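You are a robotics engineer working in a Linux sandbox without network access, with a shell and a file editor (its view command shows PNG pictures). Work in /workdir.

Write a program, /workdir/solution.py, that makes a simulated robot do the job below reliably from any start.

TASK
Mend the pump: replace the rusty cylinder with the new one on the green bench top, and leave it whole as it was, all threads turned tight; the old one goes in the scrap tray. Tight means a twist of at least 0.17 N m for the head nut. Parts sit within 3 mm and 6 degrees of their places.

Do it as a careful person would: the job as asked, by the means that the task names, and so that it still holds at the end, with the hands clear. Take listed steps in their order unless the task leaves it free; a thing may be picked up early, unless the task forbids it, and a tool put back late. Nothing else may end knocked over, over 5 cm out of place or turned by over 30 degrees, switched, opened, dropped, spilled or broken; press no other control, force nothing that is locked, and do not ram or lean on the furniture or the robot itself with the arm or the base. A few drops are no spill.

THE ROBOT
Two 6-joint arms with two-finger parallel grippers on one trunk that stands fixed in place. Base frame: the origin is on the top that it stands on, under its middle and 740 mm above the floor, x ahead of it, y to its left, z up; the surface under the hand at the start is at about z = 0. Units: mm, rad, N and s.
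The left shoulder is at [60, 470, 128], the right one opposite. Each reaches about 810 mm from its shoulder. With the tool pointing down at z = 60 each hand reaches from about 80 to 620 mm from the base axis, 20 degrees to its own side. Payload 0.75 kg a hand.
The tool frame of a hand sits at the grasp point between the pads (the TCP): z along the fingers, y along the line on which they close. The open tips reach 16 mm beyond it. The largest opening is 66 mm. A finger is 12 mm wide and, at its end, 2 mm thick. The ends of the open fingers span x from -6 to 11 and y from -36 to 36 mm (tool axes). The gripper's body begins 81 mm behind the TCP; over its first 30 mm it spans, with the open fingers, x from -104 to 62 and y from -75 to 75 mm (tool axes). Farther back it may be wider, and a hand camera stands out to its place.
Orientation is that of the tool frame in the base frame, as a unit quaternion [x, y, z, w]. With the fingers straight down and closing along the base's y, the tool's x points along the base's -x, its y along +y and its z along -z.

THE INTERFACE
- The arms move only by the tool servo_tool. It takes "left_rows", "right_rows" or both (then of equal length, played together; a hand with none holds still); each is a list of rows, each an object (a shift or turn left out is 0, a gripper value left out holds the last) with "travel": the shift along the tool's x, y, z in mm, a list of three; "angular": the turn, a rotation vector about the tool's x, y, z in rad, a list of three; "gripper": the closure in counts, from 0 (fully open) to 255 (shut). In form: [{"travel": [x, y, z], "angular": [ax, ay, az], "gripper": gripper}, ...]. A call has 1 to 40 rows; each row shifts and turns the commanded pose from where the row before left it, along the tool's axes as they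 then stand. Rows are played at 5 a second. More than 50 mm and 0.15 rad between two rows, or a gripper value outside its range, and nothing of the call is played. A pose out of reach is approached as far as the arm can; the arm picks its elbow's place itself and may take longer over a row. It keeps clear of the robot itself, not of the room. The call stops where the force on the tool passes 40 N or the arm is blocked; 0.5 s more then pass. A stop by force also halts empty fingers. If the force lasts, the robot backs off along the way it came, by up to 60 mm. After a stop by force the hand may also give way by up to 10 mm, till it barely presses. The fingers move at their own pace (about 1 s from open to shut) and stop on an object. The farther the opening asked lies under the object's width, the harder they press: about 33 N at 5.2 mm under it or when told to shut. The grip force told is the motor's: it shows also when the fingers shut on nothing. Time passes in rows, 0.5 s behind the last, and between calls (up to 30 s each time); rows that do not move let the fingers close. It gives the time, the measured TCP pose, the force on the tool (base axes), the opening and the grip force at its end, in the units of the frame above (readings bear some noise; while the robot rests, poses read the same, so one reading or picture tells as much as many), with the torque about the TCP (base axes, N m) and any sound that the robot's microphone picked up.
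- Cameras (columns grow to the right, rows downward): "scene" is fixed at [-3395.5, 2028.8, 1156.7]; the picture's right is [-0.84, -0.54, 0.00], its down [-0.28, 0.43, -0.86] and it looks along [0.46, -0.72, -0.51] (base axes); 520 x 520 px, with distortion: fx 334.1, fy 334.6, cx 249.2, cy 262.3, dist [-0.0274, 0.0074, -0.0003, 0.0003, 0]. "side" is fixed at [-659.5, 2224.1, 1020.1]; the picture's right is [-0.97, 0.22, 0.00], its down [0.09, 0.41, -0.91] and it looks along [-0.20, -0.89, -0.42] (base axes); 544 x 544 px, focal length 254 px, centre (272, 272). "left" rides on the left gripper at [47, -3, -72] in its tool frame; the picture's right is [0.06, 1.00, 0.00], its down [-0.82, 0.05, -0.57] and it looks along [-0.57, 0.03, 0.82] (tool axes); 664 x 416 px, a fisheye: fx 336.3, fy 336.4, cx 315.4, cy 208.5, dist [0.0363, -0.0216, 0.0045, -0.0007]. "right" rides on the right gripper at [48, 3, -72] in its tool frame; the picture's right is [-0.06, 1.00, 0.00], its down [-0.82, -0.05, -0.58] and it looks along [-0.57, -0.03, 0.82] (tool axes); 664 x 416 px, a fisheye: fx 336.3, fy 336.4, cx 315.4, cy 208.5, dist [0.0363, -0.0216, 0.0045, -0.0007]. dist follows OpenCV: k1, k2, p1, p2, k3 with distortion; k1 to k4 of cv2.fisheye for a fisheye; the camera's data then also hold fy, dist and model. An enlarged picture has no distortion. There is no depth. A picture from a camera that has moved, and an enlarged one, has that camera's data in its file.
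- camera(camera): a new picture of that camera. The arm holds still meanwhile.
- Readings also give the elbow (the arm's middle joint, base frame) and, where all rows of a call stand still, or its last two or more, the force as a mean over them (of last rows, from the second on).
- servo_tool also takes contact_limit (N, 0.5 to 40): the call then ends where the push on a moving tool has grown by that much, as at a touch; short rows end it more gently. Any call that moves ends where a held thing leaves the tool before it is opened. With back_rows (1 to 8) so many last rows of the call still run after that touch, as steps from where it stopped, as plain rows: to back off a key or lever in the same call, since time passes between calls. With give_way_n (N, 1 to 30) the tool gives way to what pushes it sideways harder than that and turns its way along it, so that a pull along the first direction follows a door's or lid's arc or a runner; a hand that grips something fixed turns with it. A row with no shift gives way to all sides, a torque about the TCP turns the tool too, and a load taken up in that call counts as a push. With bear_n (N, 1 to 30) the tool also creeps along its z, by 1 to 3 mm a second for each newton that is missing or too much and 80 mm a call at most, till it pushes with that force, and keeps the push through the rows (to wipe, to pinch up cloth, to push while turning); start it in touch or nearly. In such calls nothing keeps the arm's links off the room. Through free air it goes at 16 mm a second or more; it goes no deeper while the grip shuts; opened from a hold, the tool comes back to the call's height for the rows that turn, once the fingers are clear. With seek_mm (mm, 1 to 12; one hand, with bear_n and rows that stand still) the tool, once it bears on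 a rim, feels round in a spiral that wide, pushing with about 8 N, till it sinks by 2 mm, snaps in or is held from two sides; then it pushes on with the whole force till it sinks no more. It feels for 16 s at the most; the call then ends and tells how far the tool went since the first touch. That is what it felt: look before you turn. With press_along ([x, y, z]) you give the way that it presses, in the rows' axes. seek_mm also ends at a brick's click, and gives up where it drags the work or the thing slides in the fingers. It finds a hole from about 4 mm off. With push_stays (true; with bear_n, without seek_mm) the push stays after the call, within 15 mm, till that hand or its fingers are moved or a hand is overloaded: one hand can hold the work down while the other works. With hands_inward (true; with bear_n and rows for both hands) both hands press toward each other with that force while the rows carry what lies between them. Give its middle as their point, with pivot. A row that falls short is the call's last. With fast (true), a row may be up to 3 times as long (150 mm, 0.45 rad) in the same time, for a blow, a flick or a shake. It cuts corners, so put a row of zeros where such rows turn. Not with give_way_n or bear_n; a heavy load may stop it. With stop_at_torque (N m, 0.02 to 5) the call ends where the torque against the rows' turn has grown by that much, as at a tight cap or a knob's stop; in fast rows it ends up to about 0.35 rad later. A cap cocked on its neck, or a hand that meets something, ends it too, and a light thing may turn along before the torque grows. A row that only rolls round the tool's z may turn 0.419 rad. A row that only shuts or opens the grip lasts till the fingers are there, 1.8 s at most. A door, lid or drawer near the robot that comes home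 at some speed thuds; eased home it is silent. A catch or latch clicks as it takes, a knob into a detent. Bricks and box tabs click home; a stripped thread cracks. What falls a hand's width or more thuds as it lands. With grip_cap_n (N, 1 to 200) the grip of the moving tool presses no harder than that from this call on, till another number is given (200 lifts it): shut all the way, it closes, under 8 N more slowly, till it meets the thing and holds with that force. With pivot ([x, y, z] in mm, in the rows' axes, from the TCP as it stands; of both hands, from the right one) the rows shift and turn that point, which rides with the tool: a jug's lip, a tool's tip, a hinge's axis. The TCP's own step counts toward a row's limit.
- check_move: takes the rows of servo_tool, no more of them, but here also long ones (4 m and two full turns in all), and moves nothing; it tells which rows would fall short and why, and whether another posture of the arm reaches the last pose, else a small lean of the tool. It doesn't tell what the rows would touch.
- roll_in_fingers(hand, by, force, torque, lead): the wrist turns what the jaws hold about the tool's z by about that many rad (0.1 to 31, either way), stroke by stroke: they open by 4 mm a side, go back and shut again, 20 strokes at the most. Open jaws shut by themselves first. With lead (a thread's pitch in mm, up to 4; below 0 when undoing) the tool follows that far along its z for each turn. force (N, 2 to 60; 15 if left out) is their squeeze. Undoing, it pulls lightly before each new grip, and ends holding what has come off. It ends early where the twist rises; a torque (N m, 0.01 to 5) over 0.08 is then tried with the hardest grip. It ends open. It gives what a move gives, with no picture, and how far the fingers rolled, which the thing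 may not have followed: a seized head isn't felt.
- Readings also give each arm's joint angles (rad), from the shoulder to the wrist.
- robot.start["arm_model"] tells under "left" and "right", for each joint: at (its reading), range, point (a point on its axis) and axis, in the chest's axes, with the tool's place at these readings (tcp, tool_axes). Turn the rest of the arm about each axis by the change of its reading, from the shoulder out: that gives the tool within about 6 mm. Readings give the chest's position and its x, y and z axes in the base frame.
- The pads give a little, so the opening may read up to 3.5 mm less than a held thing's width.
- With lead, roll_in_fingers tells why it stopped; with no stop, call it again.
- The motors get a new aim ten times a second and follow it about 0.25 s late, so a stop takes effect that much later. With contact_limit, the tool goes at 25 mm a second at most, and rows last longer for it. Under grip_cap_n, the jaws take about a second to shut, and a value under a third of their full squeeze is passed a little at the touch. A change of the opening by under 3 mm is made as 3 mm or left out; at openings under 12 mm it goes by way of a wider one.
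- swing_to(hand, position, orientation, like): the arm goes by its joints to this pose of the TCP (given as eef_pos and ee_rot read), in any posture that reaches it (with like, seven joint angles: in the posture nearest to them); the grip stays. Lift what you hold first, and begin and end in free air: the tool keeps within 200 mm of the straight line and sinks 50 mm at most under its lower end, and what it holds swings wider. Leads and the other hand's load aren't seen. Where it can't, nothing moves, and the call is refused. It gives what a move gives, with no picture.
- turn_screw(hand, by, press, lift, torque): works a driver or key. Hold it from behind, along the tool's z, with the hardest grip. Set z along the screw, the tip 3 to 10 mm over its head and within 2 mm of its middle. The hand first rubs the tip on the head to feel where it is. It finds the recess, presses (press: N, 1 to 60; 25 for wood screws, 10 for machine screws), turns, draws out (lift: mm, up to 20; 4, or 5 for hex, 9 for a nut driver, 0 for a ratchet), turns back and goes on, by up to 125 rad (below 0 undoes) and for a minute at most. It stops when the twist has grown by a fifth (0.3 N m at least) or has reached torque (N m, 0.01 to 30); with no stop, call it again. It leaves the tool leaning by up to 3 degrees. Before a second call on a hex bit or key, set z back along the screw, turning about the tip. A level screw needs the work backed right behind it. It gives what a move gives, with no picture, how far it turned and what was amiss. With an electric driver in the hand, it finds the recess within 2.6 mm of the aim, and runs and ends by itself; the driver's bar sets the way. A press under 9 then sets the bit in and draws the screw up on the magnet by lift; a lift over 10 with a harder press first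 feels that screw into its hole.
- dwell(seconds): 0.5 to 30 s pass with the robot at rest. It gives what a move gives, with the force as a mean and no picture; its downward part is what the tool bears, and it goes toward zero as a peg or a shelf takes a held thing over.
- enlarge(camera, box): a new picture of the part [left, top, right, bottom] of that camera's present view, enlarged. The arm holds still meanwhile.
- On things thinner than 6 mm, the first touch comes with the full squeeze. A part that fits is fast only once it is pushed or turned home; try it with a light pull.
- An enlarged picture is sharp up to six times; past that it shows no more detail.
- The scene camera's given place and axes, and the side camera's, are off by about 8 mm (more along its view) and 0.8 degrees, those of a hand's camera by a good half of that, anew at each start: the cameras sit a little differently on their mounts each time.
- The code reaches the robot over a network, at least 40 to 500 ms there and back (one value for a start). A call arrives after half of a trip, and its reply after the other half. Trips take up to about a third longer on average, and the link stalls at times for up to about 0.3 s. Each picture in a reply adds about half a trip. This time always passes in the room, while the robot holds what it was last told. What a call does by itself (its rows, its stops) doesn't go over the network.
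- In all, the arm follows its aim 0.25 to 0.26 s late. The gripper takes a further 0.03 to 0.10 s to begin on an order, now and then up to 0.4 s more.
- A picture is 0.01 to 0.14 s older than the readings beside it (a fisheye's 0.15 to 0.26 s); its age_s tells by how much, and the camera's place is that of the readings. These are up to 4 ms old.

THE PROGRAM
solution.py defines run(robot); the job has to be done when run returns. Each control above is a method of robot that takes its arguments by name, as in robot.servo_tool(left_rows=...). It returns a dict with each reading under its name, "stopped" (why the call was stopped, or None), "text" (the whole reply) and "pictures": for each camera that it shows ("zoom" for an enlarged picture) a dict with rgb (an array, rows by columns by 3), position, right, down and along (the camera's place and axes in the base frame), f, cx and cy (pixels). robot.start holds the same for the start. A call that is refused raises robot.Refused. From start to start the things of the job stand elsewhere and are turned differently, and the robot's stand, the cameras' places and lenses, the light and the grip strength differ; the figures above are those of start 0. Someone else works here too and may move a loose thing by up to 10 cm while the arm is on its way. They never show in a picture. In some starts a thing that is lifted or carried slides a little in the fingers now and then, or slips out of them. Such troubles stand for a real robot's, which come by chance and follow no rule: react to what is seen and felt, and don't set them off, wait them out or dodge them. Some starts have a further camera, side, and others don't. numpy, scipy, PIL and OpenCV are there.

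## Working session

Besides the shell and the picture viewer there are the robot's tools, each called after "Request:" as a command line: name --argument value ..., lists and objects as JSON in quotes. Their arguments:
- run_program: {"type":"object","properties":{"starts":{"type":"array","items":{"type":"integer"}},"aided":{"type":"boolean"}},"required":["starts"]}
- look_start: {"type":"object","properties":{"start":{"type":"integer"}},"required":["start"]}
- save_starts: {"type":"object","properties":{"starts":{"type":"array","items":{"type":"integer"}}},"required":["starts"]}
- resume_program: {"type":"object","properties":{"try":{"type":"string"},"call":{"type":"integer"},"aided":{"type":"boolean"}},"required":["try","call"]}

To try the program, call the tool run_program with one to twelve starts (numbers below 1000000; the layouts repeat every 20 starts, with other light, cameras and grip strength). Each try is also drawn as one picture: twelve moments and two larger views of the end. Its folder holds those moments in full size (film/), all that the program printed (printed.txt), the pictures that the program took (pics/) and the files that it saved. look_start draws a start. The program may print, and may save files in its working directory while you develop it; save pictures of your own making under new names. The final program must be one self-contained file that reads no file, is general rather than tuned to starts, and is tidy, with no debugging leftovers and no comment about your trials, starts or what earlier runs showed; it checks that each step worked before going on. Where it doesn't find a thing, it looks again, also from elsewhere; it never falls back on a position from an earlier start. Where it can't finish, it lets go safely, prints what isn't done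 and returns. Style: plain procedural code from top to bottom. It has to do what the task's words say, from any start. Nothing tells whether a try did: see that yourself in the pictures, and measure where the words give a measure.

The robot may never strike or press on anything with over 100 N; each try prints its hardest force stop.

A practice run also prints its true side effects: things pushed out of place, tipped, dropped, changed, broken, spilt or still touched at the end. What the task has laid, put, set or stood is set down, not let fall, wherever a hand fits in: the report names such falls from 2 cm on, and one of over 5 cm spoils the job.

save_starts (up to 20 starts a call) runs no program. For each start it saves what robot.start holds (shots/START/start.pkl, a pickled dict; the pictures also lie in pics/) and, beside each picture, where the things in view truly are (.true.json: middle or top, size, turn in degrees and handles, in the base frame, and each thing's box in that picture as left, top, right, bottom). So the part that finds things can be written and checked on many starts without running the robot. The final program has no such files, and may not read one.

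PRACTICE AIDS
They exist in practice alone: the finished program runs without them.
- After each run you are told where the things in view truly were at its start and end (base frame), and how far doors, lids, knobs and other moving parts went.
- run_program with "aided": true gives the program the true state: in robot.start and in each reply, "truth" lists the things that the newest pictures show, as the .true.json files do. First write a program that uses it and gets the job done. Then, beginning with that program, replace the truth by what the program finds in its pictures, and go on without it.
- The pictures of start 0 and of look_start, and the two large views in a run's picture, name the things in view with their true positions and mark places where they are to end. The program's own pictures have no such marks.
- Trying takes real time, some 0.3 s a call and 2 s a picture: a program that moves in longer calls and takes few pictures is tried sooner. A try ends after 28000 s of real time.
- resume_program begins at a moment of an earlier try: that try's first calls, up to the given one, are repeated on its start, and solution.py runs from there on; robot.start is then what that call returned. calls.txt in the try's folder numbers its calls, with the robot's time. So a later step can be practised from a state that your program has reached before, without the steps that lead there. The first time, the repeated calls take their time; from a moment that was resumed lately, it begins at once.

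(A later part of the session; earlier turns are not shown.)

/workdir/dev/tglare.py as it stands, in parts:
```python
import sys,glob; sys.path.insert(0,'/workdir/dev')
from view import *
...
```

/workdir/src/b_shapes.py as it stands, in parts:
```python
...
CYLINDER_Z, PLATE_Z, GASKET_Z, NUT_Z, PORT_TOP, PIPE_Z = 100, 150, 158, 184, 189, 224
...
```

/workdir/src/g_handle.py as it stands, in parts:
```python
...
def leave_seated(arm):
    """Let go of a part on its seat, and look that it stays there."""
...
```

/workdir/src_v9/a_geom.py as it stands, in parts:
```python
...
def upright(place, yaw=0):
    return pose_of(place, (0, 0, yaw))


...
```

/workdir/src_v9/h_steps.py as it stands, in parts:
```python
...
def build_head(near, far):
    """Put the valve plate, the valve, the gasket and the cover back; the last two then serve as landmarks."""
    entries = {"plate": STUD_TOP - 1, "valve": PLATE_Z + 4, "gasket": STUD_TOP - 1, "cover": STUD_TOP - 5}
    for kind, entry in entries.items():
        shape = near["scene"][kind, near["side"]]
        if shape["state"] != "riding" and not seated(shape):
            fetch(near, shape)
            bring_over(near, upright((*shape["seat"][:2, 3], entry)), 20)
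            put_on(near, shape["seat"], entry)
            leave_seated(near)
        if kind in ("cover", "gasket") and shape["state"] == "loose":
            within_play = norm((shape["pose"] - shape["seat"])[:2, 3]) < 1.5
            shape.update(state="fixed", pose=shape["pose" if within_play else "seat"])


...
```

```bash
cd /workdir; grep -vE "truth|locate" runs/083_start616/dev.txt | grep -v "  guess" | cut -c1-190 | head -130
```

```text
[22 p7] closely plate 3 0.84 0.51 [146.  41.   5.] 1
[22 p7]    found right 
[31 p10]    spot right 0.45 98 valve [0. 0. 0.] [0. 0. 0.] at [146.3  41.3   0. ]
[53 p17] closely valve 3 0.79 0.70 [308.  61.   9.] 91
[53 p17]    found left 
[56 p17] set right plate left width 55.5 pick 0.0 set 0.0 tilt 0.0 to 0.0 [140. 145.   0.] fails 0.0
[58 p18]    spot left 0.91 85 plate [-2.1  0.4 -2. ] [ 0.  -0.1 -0.1] at [144.2  41.7  -2. ]
[60 p19]    spot left 0.96 90 plate [ 0.2 -0.1  1.5] [ 0.1 -0.1 -0. ] at [144.5  41.7  -0.5]
[65 p19] close in plate [-0.6  1.3 -4. ] [ 0.3  0.2 -0.1]
[66 p19] grab plate 55.4
[69 p20]    grip left 0.97 87 plate [0.4 0.1 0.3] [-0.1 -0.   0.1] at [143.6  44.4  24.6] 0.5
[71 p21]    grip left 0.94 85 plate [-0.  -0.   0.1] [ 0.  -0.1 -0. ] at [138.5 145.5  36.3] 0.6
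[73 p21]    press [ 1.6  0.7 -1. ] [0.1 0.  0.1] F [-2.0, 3.6, -2.7] slack [ 3 -1  5  1 -7  1] open 55.4
[74 p21]    press [ 1.  -0.1 -1.5] [-0.  -0.1  0.2] F [-1.2, 2.3, -0.3] slack [ 1  4  6  1 -9 -2] open 55.4
[78 p22]    spot left 0.97 88 plate [1.3 0.7 0.3] [ 0.  -0.   0.2] at [142.1 145.9  -0.7]
[82 p23]    spot left 0.94 88 plate [ 0.   0.3 -0.2] [ 0. -0.  0.] at [142.1 146.1  -0.9]
[84 p24]    spot left 1.00 87 plate [-1.5 -0.8  0.2] [ 0.  -0.1 -0.1] at [140.6 145.4  -0.7]
[89 p24] close in plate [-0.8  0.7 -0.3] [0.  0.1 0. ]
[90 p24] grab plate 55.4
[93 p25]    grip left 0.95 82 plate [0.2 0.  2.2] [-0.4  0.1 -0. ] at [139.9 147.4  25.6] 0.8
[96 p26]    grip left 0.94 83 plate [ 0. -0. -0.] [-0.2  0.   0. ] at [ -0.7  93.6 214.8] 0.5
[98 p27]    grip left 0.97 85 plate [0. 0. 0.] [ 0. -0.  0.] at [ -1.5  95.4 193.4] 0.5
[101 p27]   above [-2.4 -0.4 -0.2] [ 0.1  0.2 -0.1]
[102 p27]    press [-0.4 -0.  -3.2] [ 0.1 -0.   0.1] F [0.5, -1.9, -1.1] slack [-1 -1 -6  1  4 -3] open 55.3
[103 p28]    grip left 0.94 83 plate [ 0. -0.  0.] [-0.  0.  0.] at [ -0.4  95.  185.8] 0.2
[104 p28]    press [-0.7 -0.3 -4.7] [0.2 0.1 0.1] F [-0.3, -0.6, -2.2] slack [-1 -3 -8 -1  7 -3] open 55.3
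[105 p28]    press [ 0.2  0.4 -5.9] [0.4 0.2 0.2] F [2.9, -10.2, 2.7] slack [  1  -4 -10  -1   7  -3] open 55.3
[106 p28]    press [-1.   0.2  0.7] [-0.3  0.   0.1] F [1.4, -4.9, 6.3] slack [-2  6  3 -1 -5 -3] open 55.3
[110 p29]    spot left 0.99 83 plate [0.3 0.3 0.1] [-0.  0. -0.] at [  0.3  95.3 150.1]
[113 p29] set right valve left width 17.5 pick -41.0 set -52.0 tilt 91.0 to 0.0 [140. 100.  -4.] fails 0.0
[115 p30]    spot left 0.91 73 valve [ 0.7 -0.8 -1.8] [-0.1  0.2 -0. ] at [319.4  63.3   7.2]
[117 p31]    spot left 0.81 64 valve [-0.3  0.4 -0.6] [-0.2  0.6  0. ] at [319.2  63.7   6.6]
[122 p31] close in valve [ 0.1 -2.2  1.3] [-0.3 -0.2 -0.3]
[123 p31] grab valve 16.3
[126 p32]    grip left 0.90 56 valve [-1.4 -0.  -0.2] [-0.   0.1  0. ] at [286.9  64.1  40.8] 89.9
[128 p33]    grip left 0.61 38 valve [ 0.3  0.  -0.7] [-0.  -1.3  0. ] at [141.5 100.5  37.7] 1.4
[130 p33]    press [ 1.4 -0.3  0.2] [-0.4 -0.   0.2] F [-4.0, 3.6, 0.0] slack [ 3  2  1 -6 -2  4] open 16.3
[134 p34]    spot left 0.75 18 valve [0. 0. 0.] [0. 0. 0.] at [141.1  99.6  -4. ]
[134 p34] SETBACK build_head the valve is not where it was
[134 p34] CHECKPOINT call134
[146 p37]    spot left 0.33 68 valve [0. 0. 0.] [0. 0. 0.] at [  0.3  95.3 150.1]
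[153 p39]   ! check_move  ['left hand would fall short: row 11 (row 11: the arm is stretched; short by 8.0 mm and 0.052 rad; no clear posture reaches the last pose from here; it does with th
[168 p44] closely valve 3 0.83 0.72 [142. 100.   7.] 1
[168 p44]    found left 
[172 p45]    spot left 1.00 24 valve [-0.2  0.3 -0.4] [-0.  0.  0.] at [141.5 100.2  -4.4]
[174 p46]    spot left 1.00 24 valve [ 0.3 -0.8 -0.2] [-0.  0.  0.] at [141.9  99.4  -4.6]
[177 p46] close in valve [-0.7 -0.6 -2.2] [ 0.1  0.  -0.1]
[178 p46] grab valve 16.3
[181 p47]    grip left 1.00 24 valve [ 0.4 -0.1  0. ] [-0.  -0.3 -0. ] at [141.2  98.9  21.6] 0.3
[184 p48]    grip left 1.00 24 valve [ 0.2  0.1 -0.3] [-0. -0.  0.] at [ -0.1  95.4 172.1] 0.4
[186 p49]    grip left 1.00 24 valve [ 0.1  0.  -0.1] [-0.  0.  0.] at [ -0.1  95.  161.6] 0.4
[189 p49]   above [1.  0.3 2.7] [-0.4 -0.1  0. ]
[190 p49]    press [ 2.1 -0.1  4.7] [-0.6 -0.2  0.2] F [1.5, -5.4, 6.3] slack [ 4  7  8  1 -4  1] open 16.3
[191 p50]    grip left 1.00 24 valve [ 0.3 -0.1 -0.5] [-0.  -0.8 -0. ] at [  1.9  94.6 155.1] 1.1
[194 p51]    grip left 1.00 24 valve [-0.   0.1 -0.2] [ 0.  -0.4  0. ] at [  1.1  96.4 175.9] 0.5
[196 p52]    grip left 1.00 24 valve [-0. -0. -0.] [ 0.  -0.1  0. ] at [  2.   93.4 157. ] 0.3
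[199 p52]   above [-0.1 -0.7 -0.9] [-0.  -0.1  0. ]
[200 p52]    press [-0.5  0.2  3.5] [-0.6 -0.2  0.1] F [-2.4, 8.2, -3.5] slack [-1 10 -1  1  2 -3] open 16.2
[201 p53]    grip left 1.00 24 valve [-0.1  0.   0.1] [-0.  -0.1  0. ] at [ -0.3  95.4 152.9] 0.6
[204 p54]    grip left 1.00 24 valve [ 0. -0. -0.] [ 0.  0. -0.] at [ -0.2  95.  174.2] 0.2
[206 p55]    grip left 1.00 24 valve [-0.   0.   0.1] [-0.   0.1  0. ] at [  1.7  95.4 163.1] 0.3
[209 p55]   above [-0.3 -0.3  0.5] [-0.1 -0.1  0.2]
[210 p55]    press [-1.1 -0.3  2.4] [-0.4  0.1 -0.2] F [-0.6, 5.3, -0.5] slack [-1  5  3 -4 -2  2] open 16.2
[211 p56]    grip left 1.00 24 valve [-0.  0.  0.] [-0.  -0.1 -0. ] at [ -0.2  94.7 153.1] 0.5
[214 p57]    grip left 1.00 24 valve [-0. -0.  0.] [-0.  -0.1 -0. ] at [ -1.3  96.  174.2] 0.1
[216 p58]    grip left 1.00 24 valve [ 0. -0. -0.] [-0. -0. -0.] at [  1.6  95.6 160.1] 0.3
[219 p58]   above [-1.1 -0.7 -0.2] [-0. -0.  0.]
[220 p58]    press [-1.1 -0.6  4.1] [-0.5 -0.2  0.1] F [0.6, -2.1, 3.6] slack [-3  7  6  1 -3 -4] open 16.2
[221 p59]    grip left 1.00 24 valve [-0.  0.  0.] [ 0. -0.  0.] at [ -1.1  95.  154.1] 0.6
[224 p60]    grip left 1.00 24 valve [-0. -0. -0.] [ 0.  -0.1 -0. ] at [ -3.1  95.2 176.4] 0.1
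[226 p61]    grip left 1.00 24 valve [-0. -0.  0.] [-0. -0. -0.] at [ -0.7  95.7 159.2] 0.1
[229 p61]   above [-1.6  0.1  0.3] [0.2 0.  0. ]
[230 p61]    press [-0.7  0.6  4.3] [-0.4 -0.1  0.2] F [-1.8, 1.5, 2.7] slack [-1  9  3  0 -5 -5] open 16.2
[231 p62]    grip left 1.00 24 valve [-0.   0.   0.1] [0. 0. 0.] at [ -0.9  95.3 152.7] 0.5
[234 p63]    grip left 1.00 24 valve [ 0. -0.  0.] [-0.   0.1 -0. ] at [ -0.7  94.9 176. ] 0.3
[236 p64]    grip left 1.00 24 valve [-0.1  0.  -0. ] [ 0.  -0.1  0. ] at [  0.6  94.6 157.9] 0.3
[239 p64]   above [0.3 0.5 2.4] [-0.2 -0.1  0.1]
[240 p64]    press [ 0.5 -1.3  4.7] [-0.6 -0.1 -0. ] F [2.1, -5.3, 8.4] slack [ 1  4 13 -2 -6  2] open 16.3
[241 p65]    grip left 1.00 24 valve [ 0.  -0.  -0.1] [-0.  -0.1 -0. ] at [  0.5  93.  154.6] 0.5
[242 p65] SETBACK build_head the valve does not go on
[242 p65] CHECKPOINT call242
[245 p66]    grip left 1.00 24 valve [ 0.  0. -0.] [ 0. -0.  0.] at [ -0.4  92.8 203. ] 0.5
[247 p67]    grip left 1.00 24 valve [-0.1  0.   0. ] [-0.  -0.1  0. ] at [ 50.3 422.5 304.3] 3.5
[250 p68]    grip left 1.00 24 valve [-0.1 -0.   0.1] [-0.   0.1 -0. ] at [ 96.2 457.8  29.4] 0.3
[252 p68]    press [0.3 0.5 1.1] [0.  0.  0.4] F [-5.1, 1.2, 12.5] slack [  3   9   4   0 -14  -4] open 16.5
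[256 p69]    spot left 1.00 24 valve [-0.8  0.2 -0.7] [0. 0. 0.] at [ 95.1 460.4  -3.2]
[260 p70]    spot left 1.00 24 valve [ 0.3 -0.3 -0.5] [0. 0. 0.] at [ 95.4 460.1  -3.8]
[262 p71]    spot left 1.00 24 valve [0.6 0.  0. ] [-0. -0. -0.] at [ 96.  460.1  -3.7]
[267 p71] close in valve [ 0.7 -1.1  0.1] [0.1 0.1 0.2]
[268 p71] grab valve 16.5
[271 p72]    grip left 1.00 24 valve [-0.2 -0.  -0.3] [ 0.  -0.6 -0. ] at [ 96.3 458.9  27.1] 0.7
[274 p73]    grip left 1.00 24 valve [-0.1 -0.  -0.2] [-0.  -0.3 -0. ] at [  0.2  93.1 172.8] 0.4
[276 p74]    grip left 1.00 24 valve [-0. -0. -0.] [ 0.  -0.1 -0. ] at [  0.9  92.7 160.5] 0.1
[279 p74]   above [ 1.   1.  -2.6] [0.4 0.3 0. ]
[280 p74]    press [ 0.4 -0.1  0. ] [-0.1 -0.3  0.1] F [2.6, -9.3, 5.3] slack [-1  2  1  5  1 -4] open 16.5
[281 p75]    grip left 1.00 24 valve [-0.  0.  0.] [-0.  -0.1  0. ] at [ -0.3  94.9 150.4] 0.3
[282 p75]    press [-0.8  0.1  0.6] [-0.6 -0.3 -0. ] F [-0.1, -0.2, -0.9] slack [-3 10 -3  3  4 -2] open 16.5
[286 p76]    spot left 1.00 24 valve [-0.2  0.6 -0.5] [0. 0. 0.] at [ -0.2  95.6 149.5]
[289 p77]    spot left 0.99 175 gasket [ 0.7 -0.2  1.4] [0.1 0.1 0.2] at [156.6 385.3   0.8]
[291 p78]    spot left 0.95 169 gasket [-0.2 -0.3 -0.4] [ 0.1 -0.1 -0.1] at [156.3 385.    0.4]
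[296 p78] close in gasket [-1.6  0.9  0.6] [ 0.2  0.2 -0. ]
[297 p78] grab gasket 57.8
[300 p79]    grip left 0.92 161 gasket [-0.7  0.  -0.4] [-0.  -0.3 -0. ] at [155.7 384.9  30.3] 0.3
[303 p80]    grip left 0.95 166 gasket [-0.1 -0.   0.1] [-0. -0. -0.] at [  0.4  93.6 215. ] 0.2
[305 p81]    grip left 0.95 166 gasket [-0.  0.  0.] [-0. -0.  0.] at [ -0.7  92.8 193.4] 0.3
[308 p81]   above [-0.8  0.1 -1.5] [ 0.3  0.1 -0.1]
[309 p81]    press [ 0.7 -0.3 -1.8] [ 0.1 -0.1  0.1] F [0.4, 2.7, -5.5] slack [ 1 -3  2  2 -1  0] open 57.8
[310 p82]    grip left 0.94 165 gasket [ 0.1  0.  -0.1] [-0.   0.1 -0. ] at [  0.7  94.7 187.2] 0.1
[311 p82]    press [ 0.1 -0.7 -1.6] [ 0.1 -0.1  0.1] F [1.0, -7.2, 0.3] slack [-1 -4  4  2 -2 -2] open 57.8
[312 p82]    press [-0.  -1.  -0.8] [ 0.1 -0.   0. ] F [0.3, -3.2, -2.1] slack [-1 -5  8  1 -4 -1] open 57.8
[313 p82]    press [ 0.8 -0.2  0.5] [-0.3 -0.2  0.2] F [0.3, 2.2, -2.1] slack [ 1  4  6  1 -3 -3] open 57.8
[317 p83]    spot left 0.89 154 gasket [ 0.6 -0.1 -0.3] [ 0.  -0.1 -0.1] at [  0.6  94.9 157.7]
[317 p83] CHECKPOINT build_head
```

```bash
cd /workdir && python3 - <<'E'
import sys
sys.path.insert(0,'/workdir/dev'); from sub import sub
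sub('h_steps.py', '''            leave_seated(near)
        if kind in ("cover", "gasket")''', '''            leave_seated(near)
        if kind == "plate":
            near["scene"]["valve", near["side"]]["seat"] = upright((*shape["pose"][:2, 3], PLATE_Z))
        if kind in ("cover", "gasket")''')
E
./build.sh dev/full.py; grep -n "def build_head" -A20 src/h_steps.py
```

```text
257:def build_head(near, far):
258-    """Put the valve plate, the valve, the gasket and the cover back; the last two then serve as landmarks."""
259-    entries = {"plate": STUD_TOP - 1, "valve": PLATE_Z + 4, "gasket": STUD_TOP - 1, "cover": STUD_TOP - 5}
260-    for kind, entry in entries.items():
261-        shape = near["scene"][kind, near["side"]]
262-        if shape["state"] != "riding" and not seated(shape):
263-            fetch(near, shape)
264-            bring_over(near, upright((*shape["seat"][:2, 3], entry)), 20)
265-            put_on(near, shape["seat"], entry)
266-            leave_seated(near)
267-        if kind == "plate":
268-            near["scene"]["valve", near["side"]]["seat"] = upright((*shape["pose"][:2, 3], PLATE_Z))
269-        if kind in ("cover", "gasket") and shape["state"] == "loose":
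270-            within_play = norm((shape["pose"] - shape["seat"])[:2, 3]) < 1.5
271-            shape.update(state="fixed", pose=shape["pose" if within_play else "seat"])
272-
273-
274-def fit_nuts(near, far):
275-    """Bring both nuts down on the cover before either is made tight."""
276-    for end, goal in ((-1, SNUG), (1, TIGHT), (-1, TIGHT)):
277-        nut = near["scene"]["nut", near["side"], end]
```

Request:
run_program --starts '[628,629,630,631,632,633,634,635,636,637,638,639]'

```text
start 628: the program ran to its end; ended at 436 s after 177 calls; force stops 0; side effects: none; picture: runs/084_start628/film.png
truly, at the start (base frame, mm): cylinder middle [206.0, -213.0, 25.0], turned 109.0 degrees; valve plate middle [175.0, 125.0, 154.0], turned -90.0 degrees; head gasket middle [175.0, 125.0, 160.0], turned -90.0 degrees; head cover middle [175.0, 125.0, 176.0], turned -90.0 degrees; cylinder middle [175.0, -65.0, 125.0], turned -90.0 degrees; valve plate middle [175.0, -65.0, 154.0], turned -90.0 degrees; head gasket middle [175.0, -65.0, 160.0], turned -90.0 degrees; head cover middle [175.0, -65.0, 175.0], turned -90.0 degrees; copper pipe middle [175.0, 30.0, 203.0], turned -90.0 degrees; head nut middle [136.0, 125.0, 194.0], turned -90.0 degrees; head nut middle [214.0, 125.0, 194.0], turned -90.0 degrees; head nut middle [214.0, -65.0, 194.0], turned -90.0 degrees; rusty cylinder middle [175.0, 125.0, 125.0], turned -90.0 degrees; pump scrap top [300.0, 250.0, 4.0], turned -70.0 degrees; scrap tray middle [300.0, 250.0, 13.0], turned -70.0 degrees; leaflet middle [400.0, -229.0, 133.0], turned -90.0 degrees
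truly, at the end (base frame, mm): cylinder middle [206.0, -213.0, 25.0], turned 109.0 degrees; valve plate middle [175.0, 125.0, 154.0], turned -90.0 degrees; outlet valve middle [175.0, 125.0, 161.0], turned -90.0 degrees; head gasket middle [-1.0, 194.0, 2.0], turned -60.0 degrees; head cover middle [283.0, 415.0, 14.0], turned -120.0 degrees; cylinder middle [175.0, -65.0, 125.0], turned -90.0 degrees; valve plate middle [175.0, -65.0, 154.0], turned -90.0 degrees; head gasket middle [175.0, -65.0, 160.0], turned -90.0 degrees; head cover middle [175.0, -65.0, 175.0], turned -90.0 degrees; copper pipe middle [174.0, -65.0, 189.0], turned -180.0 degrees; head nut middle [328.0, 99.0, 10.0], turned -178.0 degrees; head nut middle [136.0, -65.0, 194.0], turned -90.0 degrees; head nut middle [214.0, -65.0, 194.0], turned -90.0 degrees; rusty cylinder middle [175.0, 125.0, 125.0], turned -90.0 degrees; pump scrap top [300.0, 250.0, 4.0], turned -70.0 degrees; leaflet middle [400.0, -229.0, 133.0], turned -90.0 degrees
Setback: the gasket slipped out of the fingers.
Stopped: there is no free place for the cover. Not done: strip head, scrap cylinder, fit cylinder, build head, fit nuts, fit pipe.

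start 629: the program ran to its end; ended at 1068 s after 564 calls; force stops 0; side effects: none; picture: runs/084_start629/film.png
truly, at the start (base frame, mm): cylinder middle [30.0, -242.0, 25.0], turned 57.0 degrees; valve plate middle [175.0, 125.0, 154.0], turned -90.0 degrees; head gasket middle [175.0, 125.0, 160.0], turned -90.0 degrees; head cover middle [175.0, 125.0, 176.0], turned -90.0 degrees; cylinder middle [175.0, -65.0, 125.0], turned -90.0 degrees; valve plate middle [175.0, -65.0, 154.0], turned -90.0 degrees; head gasket middle [175.0, -65.0, 160.0], turned -90.0 degrees; head cover middle [175.0, -65.0, 175.0], turned -90.0 degrees; copper pipe middle [175.0, 30.0, 203.0], turned -90.0 degrees; head nut middle [136.0, 125.0, 194.0], turned -90.0 degrees; head nut middle [214.0, 125.0, 194.0], turned -90.0 degrees; head nut middle [136.0, -65.0, 194.0], turned -90.0 degrees; head nut middle [214.0, -65.0, 194.0], turned -90.0 degrees; rusty cylinder middle [175.0, 125.0, 125.0], turned -90.0 degrees; pump scrap top [291.0, 281.0, 4.0], turned -70.0 degrees; scrap tray middle [291.0, 281.0, 13.0], turned -70.0 degrees
truly, at the end (base frame, mm): cylinder middle [175.0, 124.0, 125.0], turned 46.0 degrees; valve plate middle [176.0, 125.0, 154.0], turned -90.0 degrees; head gasket middle [175.0, 124.0, 160.0], turned -90.0 degrees; head cover middle [175.0, 124.0, 175.0], turned -90.0 degrees; cylinder middle [175.0, -65.0, 125.0], turned -90.0 degrees; valve plate middle [175.0, -65.0, 154.0], turned -90.0 degrees; head gasket middle [175.0, -65.0, 160.0], turned -90.0 degrees; head cover middle [175.0, -65.0, 175.0], turned -90.0 degrees; copper pipe middle [174.0, 29.0, 203.0], turned -90.0 degrees; head nut middle [136.0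, 125.0, 194.0], turned -32.0 degrees; head nut middle [136.0, -65.0, 194.0], turned -90.0 degrees; head nut middle [214.0, -65.0, 194.0], turned -90.0 degrees; rusty cylinder middle [291.0, 282.0, 29.0], turned -90.0 degrees; pump scrap top [292.0, 281.0, 4.0], turned -70.0 degrees; leaflet middle [377.0, -193.0, 133.0], turned -88.0 degrees; scrap tray middle [292.0, 281.0, 13.0], turned -70.0 degrees
The pump is mended.

start 630: the program ran to its end; ended at 1214 s after 567 calls; force stops 0; side effects: none; picture: runs/084_start630/film.png
truly, at the start (base frame, mm): cylinder middle [96.0, -288.0, 25.0], turned 46.0 degrees; valve plate middle [125.0, 75.0, 154.0], turned -90.0 degrees; head gasket middle [125.0, 75.0, 160.0], turned -90.0 degrees; head cover middle [125.0, 75.0, 176.0], turned -90.0 degrees; cylinder middle [125.0, -115.0, 125.0], turned -90.0 degrees; valve plate middle [125.0, -115.0, 154.0], turned -90.0 degrees; head gasket middle [125.0, -115.0, 160.0], turned -90.0 degrees; head cover middle [125.0, -115.0, 175.0], turned -90.0 degrees; copper pipe middle [125.0, -20.0, 203.0], turned -90.0 degrees; head nut middle [86.0, 75.0, 194.0], turned -90.0 degrees; head nut middle [164.0, 75.0, 194.0], turned -90.0 degrees; head nut middle [86.0, -115.0, 194.0], turned -90.0 degrees; head nut middle [164.0, -115.0, 194.0], turned -90.0 degrees; rusty cylinder middle [125.0, 75.0, 125.0], turned -90.0 degrees; pump scrap top [108.0, 280.0, 4.0], turned -118.0 degrees; leaflet middle [349.0, -303.0, 133.0], turned -90.0 degrees
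truly, at the end (base frame, mm): cylinder middle [125.0, 75.0, 125.0], turned 125.0 degrees; valve plate middle [124.0, 75.0, 154.0], turned -90.0 degrees; head gasket middle [125.0, 74.0, 160.0], turned -90.0 degrees; head cover middle [125.0, 74.0, 175.0], turned -90.0 degrees; cylinder middle [125.0, -115.0, 125.0], turned -90.0 degrees; valve plate middle [125.0, -115.0, 154.0], turned -90.0 degrees; head gasket middle [125.0, -115.0, 160.0], turned -90.0 degrees; head cover middle [125.0, -115.0, 175.0], turned -90.0 degrees; copper pipe middle [125.0, -21.0, 203.0], turned -90.0 degrees; head nut middle [86.0, 75.0, 194.0], turned -25.0 degrees; head nut middle [164.0, 75.0, 194.0], turned 49.0 degrees; head nut middle [86.0, -115.0, 194.0], turned -90.0 degrees; head nut middle [164.0, -115.0, 194.0], turned -90.0 degrees; rusty cylinder middle [105.0, 279.0, 29.0], turned -89.0 degrees; pump scrap top [108.0, 280.0, 4.0], turned -118.0 degrees; leaflet middle [349.0, -303.0, 133.0], turned -90.0 degrees
The pump is mended.

start 631: the program ran to its end; ended at 1162 s after 571 calls; force stops 0; side effects: none; picture: runs/084_start631/film.png
truly, at the start (base frame, mm): cylinder middle [153.0, -361.0, 25.0], turned -144.0 degrees; head cover middle [125.0, 25.0, 176.0], turned -90.0 degrees; cylinder middle [125.0, -165.0, 125.0], turned -90.0 degrees; valve plate middle [125.0, -165.0, 154.0], turned -90.0 degrees; head gasket middle [125.0, -165.0, 160.0], turned -90.0 degrees; head cover middle [125.0, -165.0, 175.0], turned -90.0 degrees; pump scrap top [36.0, 189.0, 4.0], turned -60.0 degrees; leaflet middle [330.0, -401.0, 133.0], turned -91.0 degrees; chip shield middle [150.0, 640.0, 29.0], turned 0.0 degrees; collet block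 middle [150.0, 690.0, 9.0], turned -90.0 degrees
truly, at the end (base frame, mm): cylinder middle [126.0, 25.0, 125.0], turned -19.0 degrees; valve plate middle [125.0, 25.0, 154.0], turned -90.0 degrees; head gasket middle [124.0, 25.0, 160.0], turned -90.0 degrees; head cover middle [124.0, 25.0, 175.0], turned -90.0 degrees; cylinder middle [125.0, -165.0, 125.0], turned -90.0 degrees; valve plate middle [125.0, -165.0, 154.0], turned -90.0 degrees; head gasket middle [125.0, -165.0, 160.0], turned -90.0 degrees; head cover middle [125.0, -165.0, 175.0], turned -90.0 degrees; copper pipe middle [124.0, -69.0, 203.0], turned -90.0 degrees; head nut middle [86.0, 25.0, 194.0], turned 48.0 degrees; head nut middle [164.0, 25.0, 194.0], turned 46.0 degrees; head nut middle [86.0, -165.0, 194.0], turned -90.0 degrees; head nut middle [164.0, -165.0, 194.0], turned -90.0 degrees; rusty cylinder middle [36.0, 188.0, 29.0], turned -45.0 degrees; pump scrap top [36.0, 189.0, 4.0], turned -60.0 degrees; leaflet middle [330.0, -401.0, 133.0], turned -91.0 degrees
The pump is mended.

start 632: the program ran to its end; ended at 1090 s after 580 calls; force stops 0; side effects: none; picture: runs/084_start632/film.png
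truly, at the start (base frame, mm): cylinder middle [128.0, -305.0, 25.0], turned -133.0 degrees; valve plate middle [175.0, 125.0, 154.0], turned -90.0 degrees; head gasket middle [175.0, 125.0, 160.0], turned -90.0 degrees; head cover middle [175.0, 125.0, 176.0], turned -90.0 degrees; cylinder middle [175.0, -65.0, 125.0], turned -90.0 degrees; valve plate middle [175.0, -65.0, 154.0], turned -90.0 degrees; head gasket middle [175.0, -65.0, 160.0], turned -90.0 degrees; head cover middle [175.0, -65.0, 175.0], turned -90.0 degrees; copper pipe middle [175.0, 30.0, 203.0], turned -90.0 degrees; head nut middle [136.0, 125.0, 194.0], turned -90.0 degrees; head nut middle [214.0, 125.0, 194.0], turned -90.0 degrees; head nut middle [136.0, -65.0, 194.0], turned -90.0 degrees; head nut middle [214.0, -65.0, 194.0], turned -90.0 degrees; rusty cylinder middle [175.0, 125.0, 125.0], turned -90.0 degrees; pump scrap top [307.0, 260.0, 4.0], turned -106.0 degrees; scrap tray middle [307.0, 260.0, 13.0], turned -106.0 degrees
truly, at the end (base frame, mm): cylinder middle [175.0, 125.0, 125.0], turned -54.0 degrees; valve plate middle [174.0, 124.0, 154.0], turned -90.0 degrees; head gasket middle [175.0, 125.0, 160.0], turned -90.0 degrees; head cover middle [175.0, 125.0, 175.0], turned -90.0 degrees; cylinder middle [175.0, -65.0, 125.0], turned -90.0 degrees; valve plate middle [175.0, -65.0, 154.0], turned -90.0 degrees; head gasket middle [175.0, -65.0, 160.0], turned -90.0 degrees; head cover middle [175.0, -65.0, 175.0], turned -90.0 degrees; copper pipe middle [176.0, 30.0, 203.0], turned -90.0 degrees; head nut middle [136.0, 125.0, 194.0], turned -178.0 degrees; head nut middle [214.0, 125.0, 194.0], turned -5.0 degrees; head nut middle [136.0, -65.0, 194.0],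 turned -90.0 degrees; head nut middle [214.0, -65.0, 194.0], turned -90.0 degrees; rusty cylinder middle [309.0, 260.0, 29.0], turned -90.0 degrees; pump scrap top [307.0, 260.0, 4.0], turned -106.0 degrees; leaflet middle [371.0, -169.0, 133.0], turned -87.0 degrees
Setback: the nut is not where it was.
The pump is mended.

start 633: the program ran to its end; ended at 1140 s after 604 calls; force stops 0; side effects: none; picture: runs/084_start633/film.png
truly, at the start (base frame, mm): cylinder middle [54.0, -264.0, 25.0], turned -119.0 degrees; valve plate middle [175.0, 25.0, 154.0], turned -90.0 degrees; head gasket middle [175.0, 25.0, 160.0], turned -90.0 degrees; head cover middle [175.0, 25.0, 176.0], turned -90.0 degrees; cylinder middle [175.0, -165.0, 125.0], turned -90.0 degrees; head gasket middle [175.0, -165.0, 160.0], turned -90.0 degrees; head cover middle [175.0, -165.0, 175.0], turned -90.0 degrees; copper pipe middle [175.0, -70.0, 203.0], turned -90.0 degrees; head nut middle [136.0, 25.0, 194.0], turned -90.0 degrees; head nut middle [214.0, 25.0, 194.0], turned -90.0 degrees; head nut middle [136.0, -165.0, 194.0], turned -90.0 degrees; head nut middle [214.0, -165.0, 194.0], turned -90.0 degrees; rusty cylinder middle [175.0, 25.0, 125.0], turned -90.0 degrees; pump scrap top [135.0, 202.0, 4.0], turned -121.0 degrees; leaflet middle [375.0, -423.0, 133.0], turned -91.0 degrees; chip shield middle [200.0, 640.0, 29.0], turned 0.0 degrees
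truly, at the end (base frame, mm): cylinder middle [175.0, 25.0, 125.0], turned -133.0 degrees; valve plate middle [176.0, 24.0, 154.0], turned -90.0 degrees; head gasket middle [174.0, 24.0, 160.0], turned -90.0 degrees; head cover middle [174.0, 24.0, 175.0], turned -90.0 degrees; cylinder middle [175.0, -165.0, 125.0], turned -90.0 degrees; valve plate middle [175.0, -165.0, 154.0], turned -90.0 degrees; head gasket middle [175.0, -165.0, 160.0], turned -90.0 degrees; head cover middle [175.0, -165.0, 175.0], turned -90.0 degrees; copper pipe middle [175.0, -71.0, 203.0], turned -90.0 degrees; head nut middle [136.0, 25.0, 194.0], turned -15.0 degrees; head nut middle [214.0, 25.0, 194.0], turned -6.0 degrees; head nut middle [136.0, -165.0, 194.0], turned -90.0 degrees; head nut middle [214.0, -165.0, 194.0], turned -90.0 degrees; rusty cylinder middle [134.0, 202.0, 29.0], turned -90.0 degrees; pump scrap top [135.0, 202.0, 4.0], turned -121.0 degrees; leaflet middle [375.0, -423.0, 133.0], turned -91.0 degrees
The pump is mended.

start 634: the program ran to its end; ended at 1016 s after 531 calls; force stops 0; side effects: none; picture: runs/084_start634/film.png
truly, at the start (base frame, mm): cylinder middle [70.0, -255.0, 25.0], turned 145.0 degrees; valve plate middle [125.0, 125.0, 154.0], turned -90.0 degrees; head gasket middle [125.0, 125.0, 160.0], turned -90.0 degrees; head cover middle [125.0, 125.0, 176.0], turned -90.0 degrees; cylinder middle [125.0, -65.0, 125.0], turned -90.0 degrees; valve plate middle [125.0, -65.0, 154.0], turned -90.0 degrees; head gasket middle [125.0, -65.0, 160.0], turned -90.0 degrees; head cover middle [125.0, -65.0, 175.0], turned -90.0 degrees; copper pipe middle [125.0, 30.0, 203.0], turned -90.0 degrees;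 head nut middle [86.0, 125.0, 194.0], turned -90.0 degrees; head nut middle [164.0, 125.0, 194.0], turned -90.0 degrees; head nut middle [86.0, -65.0, 194.0], turned -90.0 degrees; head nut middle [164.0, -65.0, 194.0], turned -90.0 degrees; rusty cylinder middle [125.0, 125.0, 125.0], turned -90.0 degrees; pump scrap top [283.0, 216.0, 4.0], turned -81.0 degrees; scrap tray middle [283.0, 216.0, 13.0], turned -81.0 degrees
truly, at the end (base frame, mm): cylinder middle [125.0, 125.0, 125.0], turned 179.0 degrees; valve plate middle [125.0, 125.0, 154.0], turned -90.0 degrees; head gasket middle [125.0, 125.0, 160.0], turned -90.0 degrees; head cover middle [124.0, 125.0, 175.0], turned -90.0 degrees; cylinder middle [125.0, -65.0, 125.0], turned -90.0 degrees; valve plate middle [125.0, -65.0, 154.0], turned -90.0 degrees; head gasket middle [125.0, -65.0, 160.0], turned -90.0 degrees; head cover middle [125.0, -65.0, 175.0], turned -90.0 degrees; copper pipe middle [124.0, 30.0, 203.0], turned -90.0 degrees; head nut middle [86.0, 125.0, 194.0], turned 48.0 degrees; head nut middle [164.0, 125.0, 194.0], turned 32.0 degrees; head nut middle [86.0, -65.0, 194.0], turned -90.0 degrees; head nut middle [164.0, -65.0, 194.0], turned -90.0 degrees; rusty cylinder middle [285.0, 216.0, 29.0], turned -90.0 degrees; pump scrap top [283.0, 216.0, 4.0], turned -81.0 degrees; leaflet middle [330.0, -208.0, 133.0], turned -94.0 degrees
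The pump is mended.

start 635: the program ran to its end; ended at 1075 s after 537 calls; force stops 0; side effects: none; picture: runs/084_start635/film.png
truly, at the start (base frame, mm): cylinder middle [119.0, -272.0, 25.0], turned -68.0 degrees; valve plate middle [125.0, 75.0, 154.0], turned -90.0 degrees; head gasket middle [125.0, 75.0, 160.0], turned -90.0 degrees; head cover middle [125.0, 75.0, 176.0], turned -90.0 degrees; cylinder middle [125.0, -115.0, 125.0], turned -90.0 degrees; valve plate middle [125.0, -115.0, 154.0], turned -90.0 degrees; head gasket middle [125.0, -115.0, 160.0], turned -90.0 degrees; head cover middle [125.0, -115.0, 175.0], turned -90.0 degrees; copper pipe middle [125.0, -20.0, 203.0], turned -90.0 degrees; head nut middle [86.0, 75.0, 194.0], turned -90.0 degrees; head nut middle [164.0, 75.0, 194.0], turned -90.0 degrees; head nut middle [86.0, -115.0, 194.0], turned -90.0 degrees; head nut middle [164.0, -115.0, 194.0], turned -90.0 degrees; rusty cylinder middle [125.0, 75.0, 125.0], turned -90.0 degrees; pump scrap top [167.0, 274.0, 4.0], turned -60.0 degrees; leaflet middle [317.0, -307.0, 133.0], turned -94.0 degrees
truly, at the end (base frame, mm): cylinder middle [124.0, 75.0, 125.0], turned -93.0 degrees; valve plate middle [126.0, 75.0, 154.0], turned -90.0 degrees; head gasket middle [125.0, 75.0, 160.0], turned -90.0 degrees; head cover middle [125.0, 75.0, 175.0], turned -90.0 degrees; cylinder middle [125.0, -115.0, 125.0], turned -90.0 degrees; valve plate middle [125.0, -115.0, 154.0], turned -90.0 degrees; head gasket middle [125.0, -115.0, 160.0], turned -90.0 degrees; head cover middle [125.0, -115.0, 175.0], turned -90.0 degrees; copper pipe middle [124.0, -20.0, 203.0], turned -90.0 degrees;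 head nut middle [164.0, 75.0, 194.0], turned -10.0 degrees; head nut middle [86.0, -115.0, 194.0], turned -90.0 degrees; head nut middle [164.0, -115.0, 194.0], turned -90.0 degrees; rusty cylinder middle [167.0, 275.0, 29.0], turned -90.0 degrees; pump scrap top [167.0, 274.0, 4.0], turned -60.0 degrees; leaflet middle [317.0, -307.0, 133.0], turned -94.0 degrees; scrap tray middle [167.0, 274.0, 13.0], turned -60.0 degrees
The pump is mended.

start 636: the program ran to its end; ended at 1199 s after 638 calls; force stops 0; side effects: none; picture: runs/084_start636/film.png
truly, at the start (base frame, mm): cylinder middle [297.0, 107.0, 25.0], turned 119.0 degrees; valve plate middle [175.0, 25.0, 154.0], turned -90.0 degrees; head gasket middle [175.0, 25.0, 160.0], turned -90.0 degrees; head cover middle [175.0, 25.0, 176.0], turned -90.0 degrees; cylinder middle [175.0, -165.0, 125.0], turned -90.0 degrees; valve plate middle [175.0, -165.0, 154.0], turned -90.0 degrees; head gasket middle [175.0, -165.0, 160.0], turned -90.0 degrees; head cover middle [175.0, -165.0, 175.0], turned -90.0 degrees; copper pipe middle [175.0, -70.0, 203.0], turned -90.0 degrees; head nut middle [136.0, 25.0, 194.0], turned -90.0 degrees; head nut middle [214.0, 25.0, 194.0], turned -90.0 degrees; head nut middle [136.0, -165.0, 194.0], turned -90.0 degrees; head nut middle [214.0, -165.0, 194.0], turned -90.0 degrees; rusty cylinder middle [175.0, 25.0, 125.0], turned -90.0 degrees; pump scrap top [179.0, 213.0, 4.0], turned -82.0 degrees; scrap tray middle [179.0, 213.0, 13.0], turned -82.0 degrees
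truly, at the end (base frame, mm): cylinder middle [175.0, 24.0, 125.0], turned 149.0 degrees; valve plate middle [175.0, 25.0, 154.0], turned -90.0 degrees; head gasket middle [175.0, 25.0, 160.0], turned -90.0 degrees; head cover middle [175.0, 26.0, 175.0], turned -90.0 degrees; cylinder middle [175.0, -165.0, 125.0], turned -90.0 degrees; valve plate middle [175.0, -165.0, 154.0], turned -90.0 degrees; head gasket middle [175.0, -165.0, 160.0], turned -90.0 degrees; head cover middle [175.0, -165.0, 175.0], turned -90.0 degrees; copper pipe middle [175.0, -69.0, 203.0], turned -90.0 degrees; head nut middle [136.0, 25.0, 194.0], turned -32.0 degrees; head nut middle [214.0, 25.0, 194.0], turned 51.0 degrees; head nut middle [136.0, -165.0, 194.0], turned -90.0 degrees; head nut middle [214.0, -165.0, 194.0], turned -90.0 degrees; rusty cylinder middle [178.0, 215.0, 29.0], turned -79.0 degrees; pump scrap top [179.0, 213.0, 4.0], turned -82.0 degrees; leaflet middle [381.0, -348.0, 133.0], turned -93.0 degrees
Setback: the gasket slipped out of the fingers.
The pump is mended.

start 637: the program ran to its end; ended at 1085 s after 558 calls; force stops 0; side effects: none; picture: runs/084_start637/film.png
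truly, at the start (base frame, mm): cylinder middle [296.0, 55.0, 25.0], turned -42.0 degrees; valve plate middle [175.0, 125.0, 154.0], turned -90.0 degrees; head gasket middle [175.0, 125.0, 160.0], turned -90.0 degrees; head cover middle [175.0, 125.0, 176.0], turned -90.0 degrees; cylinder middle [175.0, -65.0, 125.0], turned -90.0 degrees; valve plate middle [175.0, -65.0, 154.0], turned -90.0 degrees; head gasket middle [175.0, -65.0, 160.0], turned -90.0 degrees; head cover middle [175.0, -65.0, 175.0], turned -90.0 degrees; copper pipe middle [175.0, 30.0, 203.0], turned -90.0 degrees; head nut middle [136.0, 125.0, 194.0], turned -90.0 degrees; head nut middle [214.0, 125.0, 194.0], turned -90.0 degrees; head nut middle [136.0, -65.0, 194.0], turned -90.0 degrees; head nut middle [214.0, -65.0, 194.0], turned -90.0 degrees; rusty cylinder middle [175.0, 125.0, 125.0], turned -90.0 degrees; pump scrap top [244.0, 294.0, 4.0], turned -100.0 degrees; scrap tray middle [244.0, 294.0, 13.0], turned -100.0 degrees
truly, at the end (base frame, mm): cylinder middle [175.0, 126.0, 125.0], turned -12.0 degrees; valve plate middle [174.0, 124.0, 154.0], turned -90.0 degrees; head gasket middle [174.0, 126.0, 160.0], turned -90.0 degrees; head cover middle [174.0, 125.0, 175.0], turned -90.0 degrees; cylinder middle [175.0, -65.0, 125.0], turned -90.0 degrees; valve plate middle [175.0, -65.0, 154.0], turned -90.0 degrees; head gasket middle [175.0, -65.0, 160.0], turned -90.0 degrees; head cover middle [175.0, -65.0, 175.0], turned -90.0 degrees; copper pipe middle [174.0, 30.0, 203.0], turned -90.0 degrees; head nut middle [136.0, 125.0, 194.0], turned -6.0 degrees; head nut middle [214.0, 125.0, 194.0], turned 29.0 degrees; head nut middle [136.0, -65.0, 194.0], turned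 -90.0 degrees; head nut middle [214.0, -65.0, 194.0], turned -90.0 degrees; rusty cylinder middle [243.0, 293.0, 29.0], turned -60.0 degrees; pump scrap top [244.0, 294.0, 4.0], turned -100.0 degrees; leaflet middle [355.0, -233.0, 133.0], turned -90.0 degrees
The pump is mended.

start 638: the program ran to its end; ended at 1128 s after 595 calls; force stops 0; side effects: none; picture: runs/084_start638/film.png
truly, at the start (base frame, mm): cylinder middle [57.0, -299.0, 25.0], turned 177.0 degrees; valve plate middle [175.0, 25.0, 154.0], turned -90.0 degrees; head gasket middle [175.0, 25.0, 160.0], turned -90.0 degrees; head cover middle [175.0, 25.0, 176.0], turned -90.0 degrees; cylinder middle [175.0, -165.0, 125.0], turned -90.0 degrees; head gasket middle [175.0, -165.0, 160.0], turned -90.0 degrees; head cover middle [175.0, -165.0, 175.0], turned -90.0 degrees; copper pipe middle [175.0, -70.0, 203.0], turned -90.0 degrees; head nut middle [136.0, 25.0, 194.0], turned -90.0 degrees; head nut middle [214.0, 25.0, 194.0], turned -90.0 degrees; head nut middle [136.0, -165.0, 194.0], turned -90.0 degrees; head nut middle [214.0, -165.0, 194.0], turned -90.0 degrees; rusty cylinder middle [175.0, 25.0, 125.0], turned -90.0 degrees; pump scrap top [227.0, 213.0, 4.0], turned -64.0 degrees; leaflet middle [352.0, -308.0, 133.0], turned -93.0 degrees; chip shield middle [200.0, 640.0, 29.0], turned 0.0 degrees
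truly, at the end (base frame, mm): cylinder middle [175.0, 26.0, 125.0], turned 87.0 degrees; valve plate middle [174.0, 26.0, 154.0], turned -90.0 degrees; head gasket middle [175.0, 26.0, 160.0], turned -90.0 degrees; head cover middle [175.0, 26.0, 175.0], turned -90.0 degrees; cylinder middle [175.0, -165.0, 125.0], turned -90.0 degrees; valve plate middle [175.0, -165.0, 154.0], turned -90.0 degrees; head gasket middle [175.0, -165.0, 160.0], turned -90.0 degrees; head cover middle [175.0, -165.0, 175.0], turned -90.0 degrees; copper pipe middle [174.0, -70.0, 203.0], turned -90.0 degrees; head nut middle [136.0, 25.0, 194.0], turned 35.0 degrees; head nut middle [214.0, 25.0, 194.0], turned -14.0 degrees; head nut middle [136.0, -165.0, 194.0], turned -90.0 degrees; head nut middle [214.0, -165.0, 194.0], turned -90.0 degrees; rusty cylinder middle [227.0, 213.0, 29.0], turned -90.0 degrees; pump scrap top [227.0, 213.0, 4.0], turned -64.0 degrees; leaflet middle [352.0, -308.0, 133.0], turned -93.0 degrees
The pump is mended.

start 639: the program ran to its end; ended at 1637 s after 790 calls; force stops 0; side effects: none; picture: runs/084_start639/film.png
truly, at the start (base frame, mm): cylinder middle [87.0, -299.0, 25.0], turned 36.0 degrees; head gasket middle [175.0, 125.0, 160.0], turned -90.0 degrees; head cover middle [175.0, 125.0, 176.0], turned -90.0 degrees; cylinder middle [175.0, -65.0, 125.0], turned -90.0 degrees; valve plate middle [175.0, -65.0, 154.0], turned -90.0 degrees; head gasket middle [175.0, -65.0, 160.0], turned -90.0 degrees; head cover middle [175.0, -65.0, 175.0], turned -90.0 degrees; copper pipe middle [175.0, 30.0, 203.0], turned -90.0 degrees; head nut middle [136.0, 125.0, 194.0], turned -90.0 degrees; head nut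 middle [214.0, 125.0, 194.0], turned -90.0 degrees; head nut middle [214.0, -65.0, 194.0], turned -90.0 degrees; rusty cylinder middle [175.0, 125.0, 125.0], turned -90.0 degrees; pump scrap top [295.0, 299.0, 4.0], turned -58.0 degrees; leaflet middle [356.0, -256.0, 133.0], turned -91.0 degrees; scrap tray middle [295.0, 299.0, 13.0], turned -58.0 degrees
truly, at the end (base frame, mm): cylinder middle [175.0, 126.0, 125.0], turned 114.0 degrees; valve plate middle [175.0, 124.0, 154.0], turned -90.0 degrees; head gasket middle [175.0, 125.0, 160.0], turned -90.0 degrees; head cover middle [175.0, 125.0, 175.0], turned -90.0 degrees; cylinder middle [175.0, -65.0, 125.0], turned -90.0 degrees; valve plate middle [175.0, -65.0, 154.0], turned -90.0 degrees; head gasket middle [175.0, -65.0, 160.0], turned -90.0 degrees; head cover middle [175.0, -65.0, 175.0], turned -90.0 degrees; copper pipe middle [175.0, 30.0, 203.0], turned -90.0 degrees; head nut middle [136.0, 125.0, 194.0], turned -65.0 degrees; head nut middle [214.0, 125.0, 194.0], turned -150.0 degrees; head nut middle [136.0, -65.0, 194.0], turned -90.0 degrees; head nut middle [214.0, -65.0, 194.0], turned -90.0 degrees; rusty cylinder middle [295.0, 298.0, 29.0], turned -90.0 degrees; pump scrap top [295.0, 299.0, 4.0], turned -58.0 degrees; leaflet middle [356.0, -256.0, 133.0], turned -91.0 degrees
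Setback: the nut slipped out of the fingers.
Setback: the gasket slipped out of the fingers.
Setback: the gasket does not sit right.
Setback: the cover slipped out of the fingers.
The pump is mended.
```

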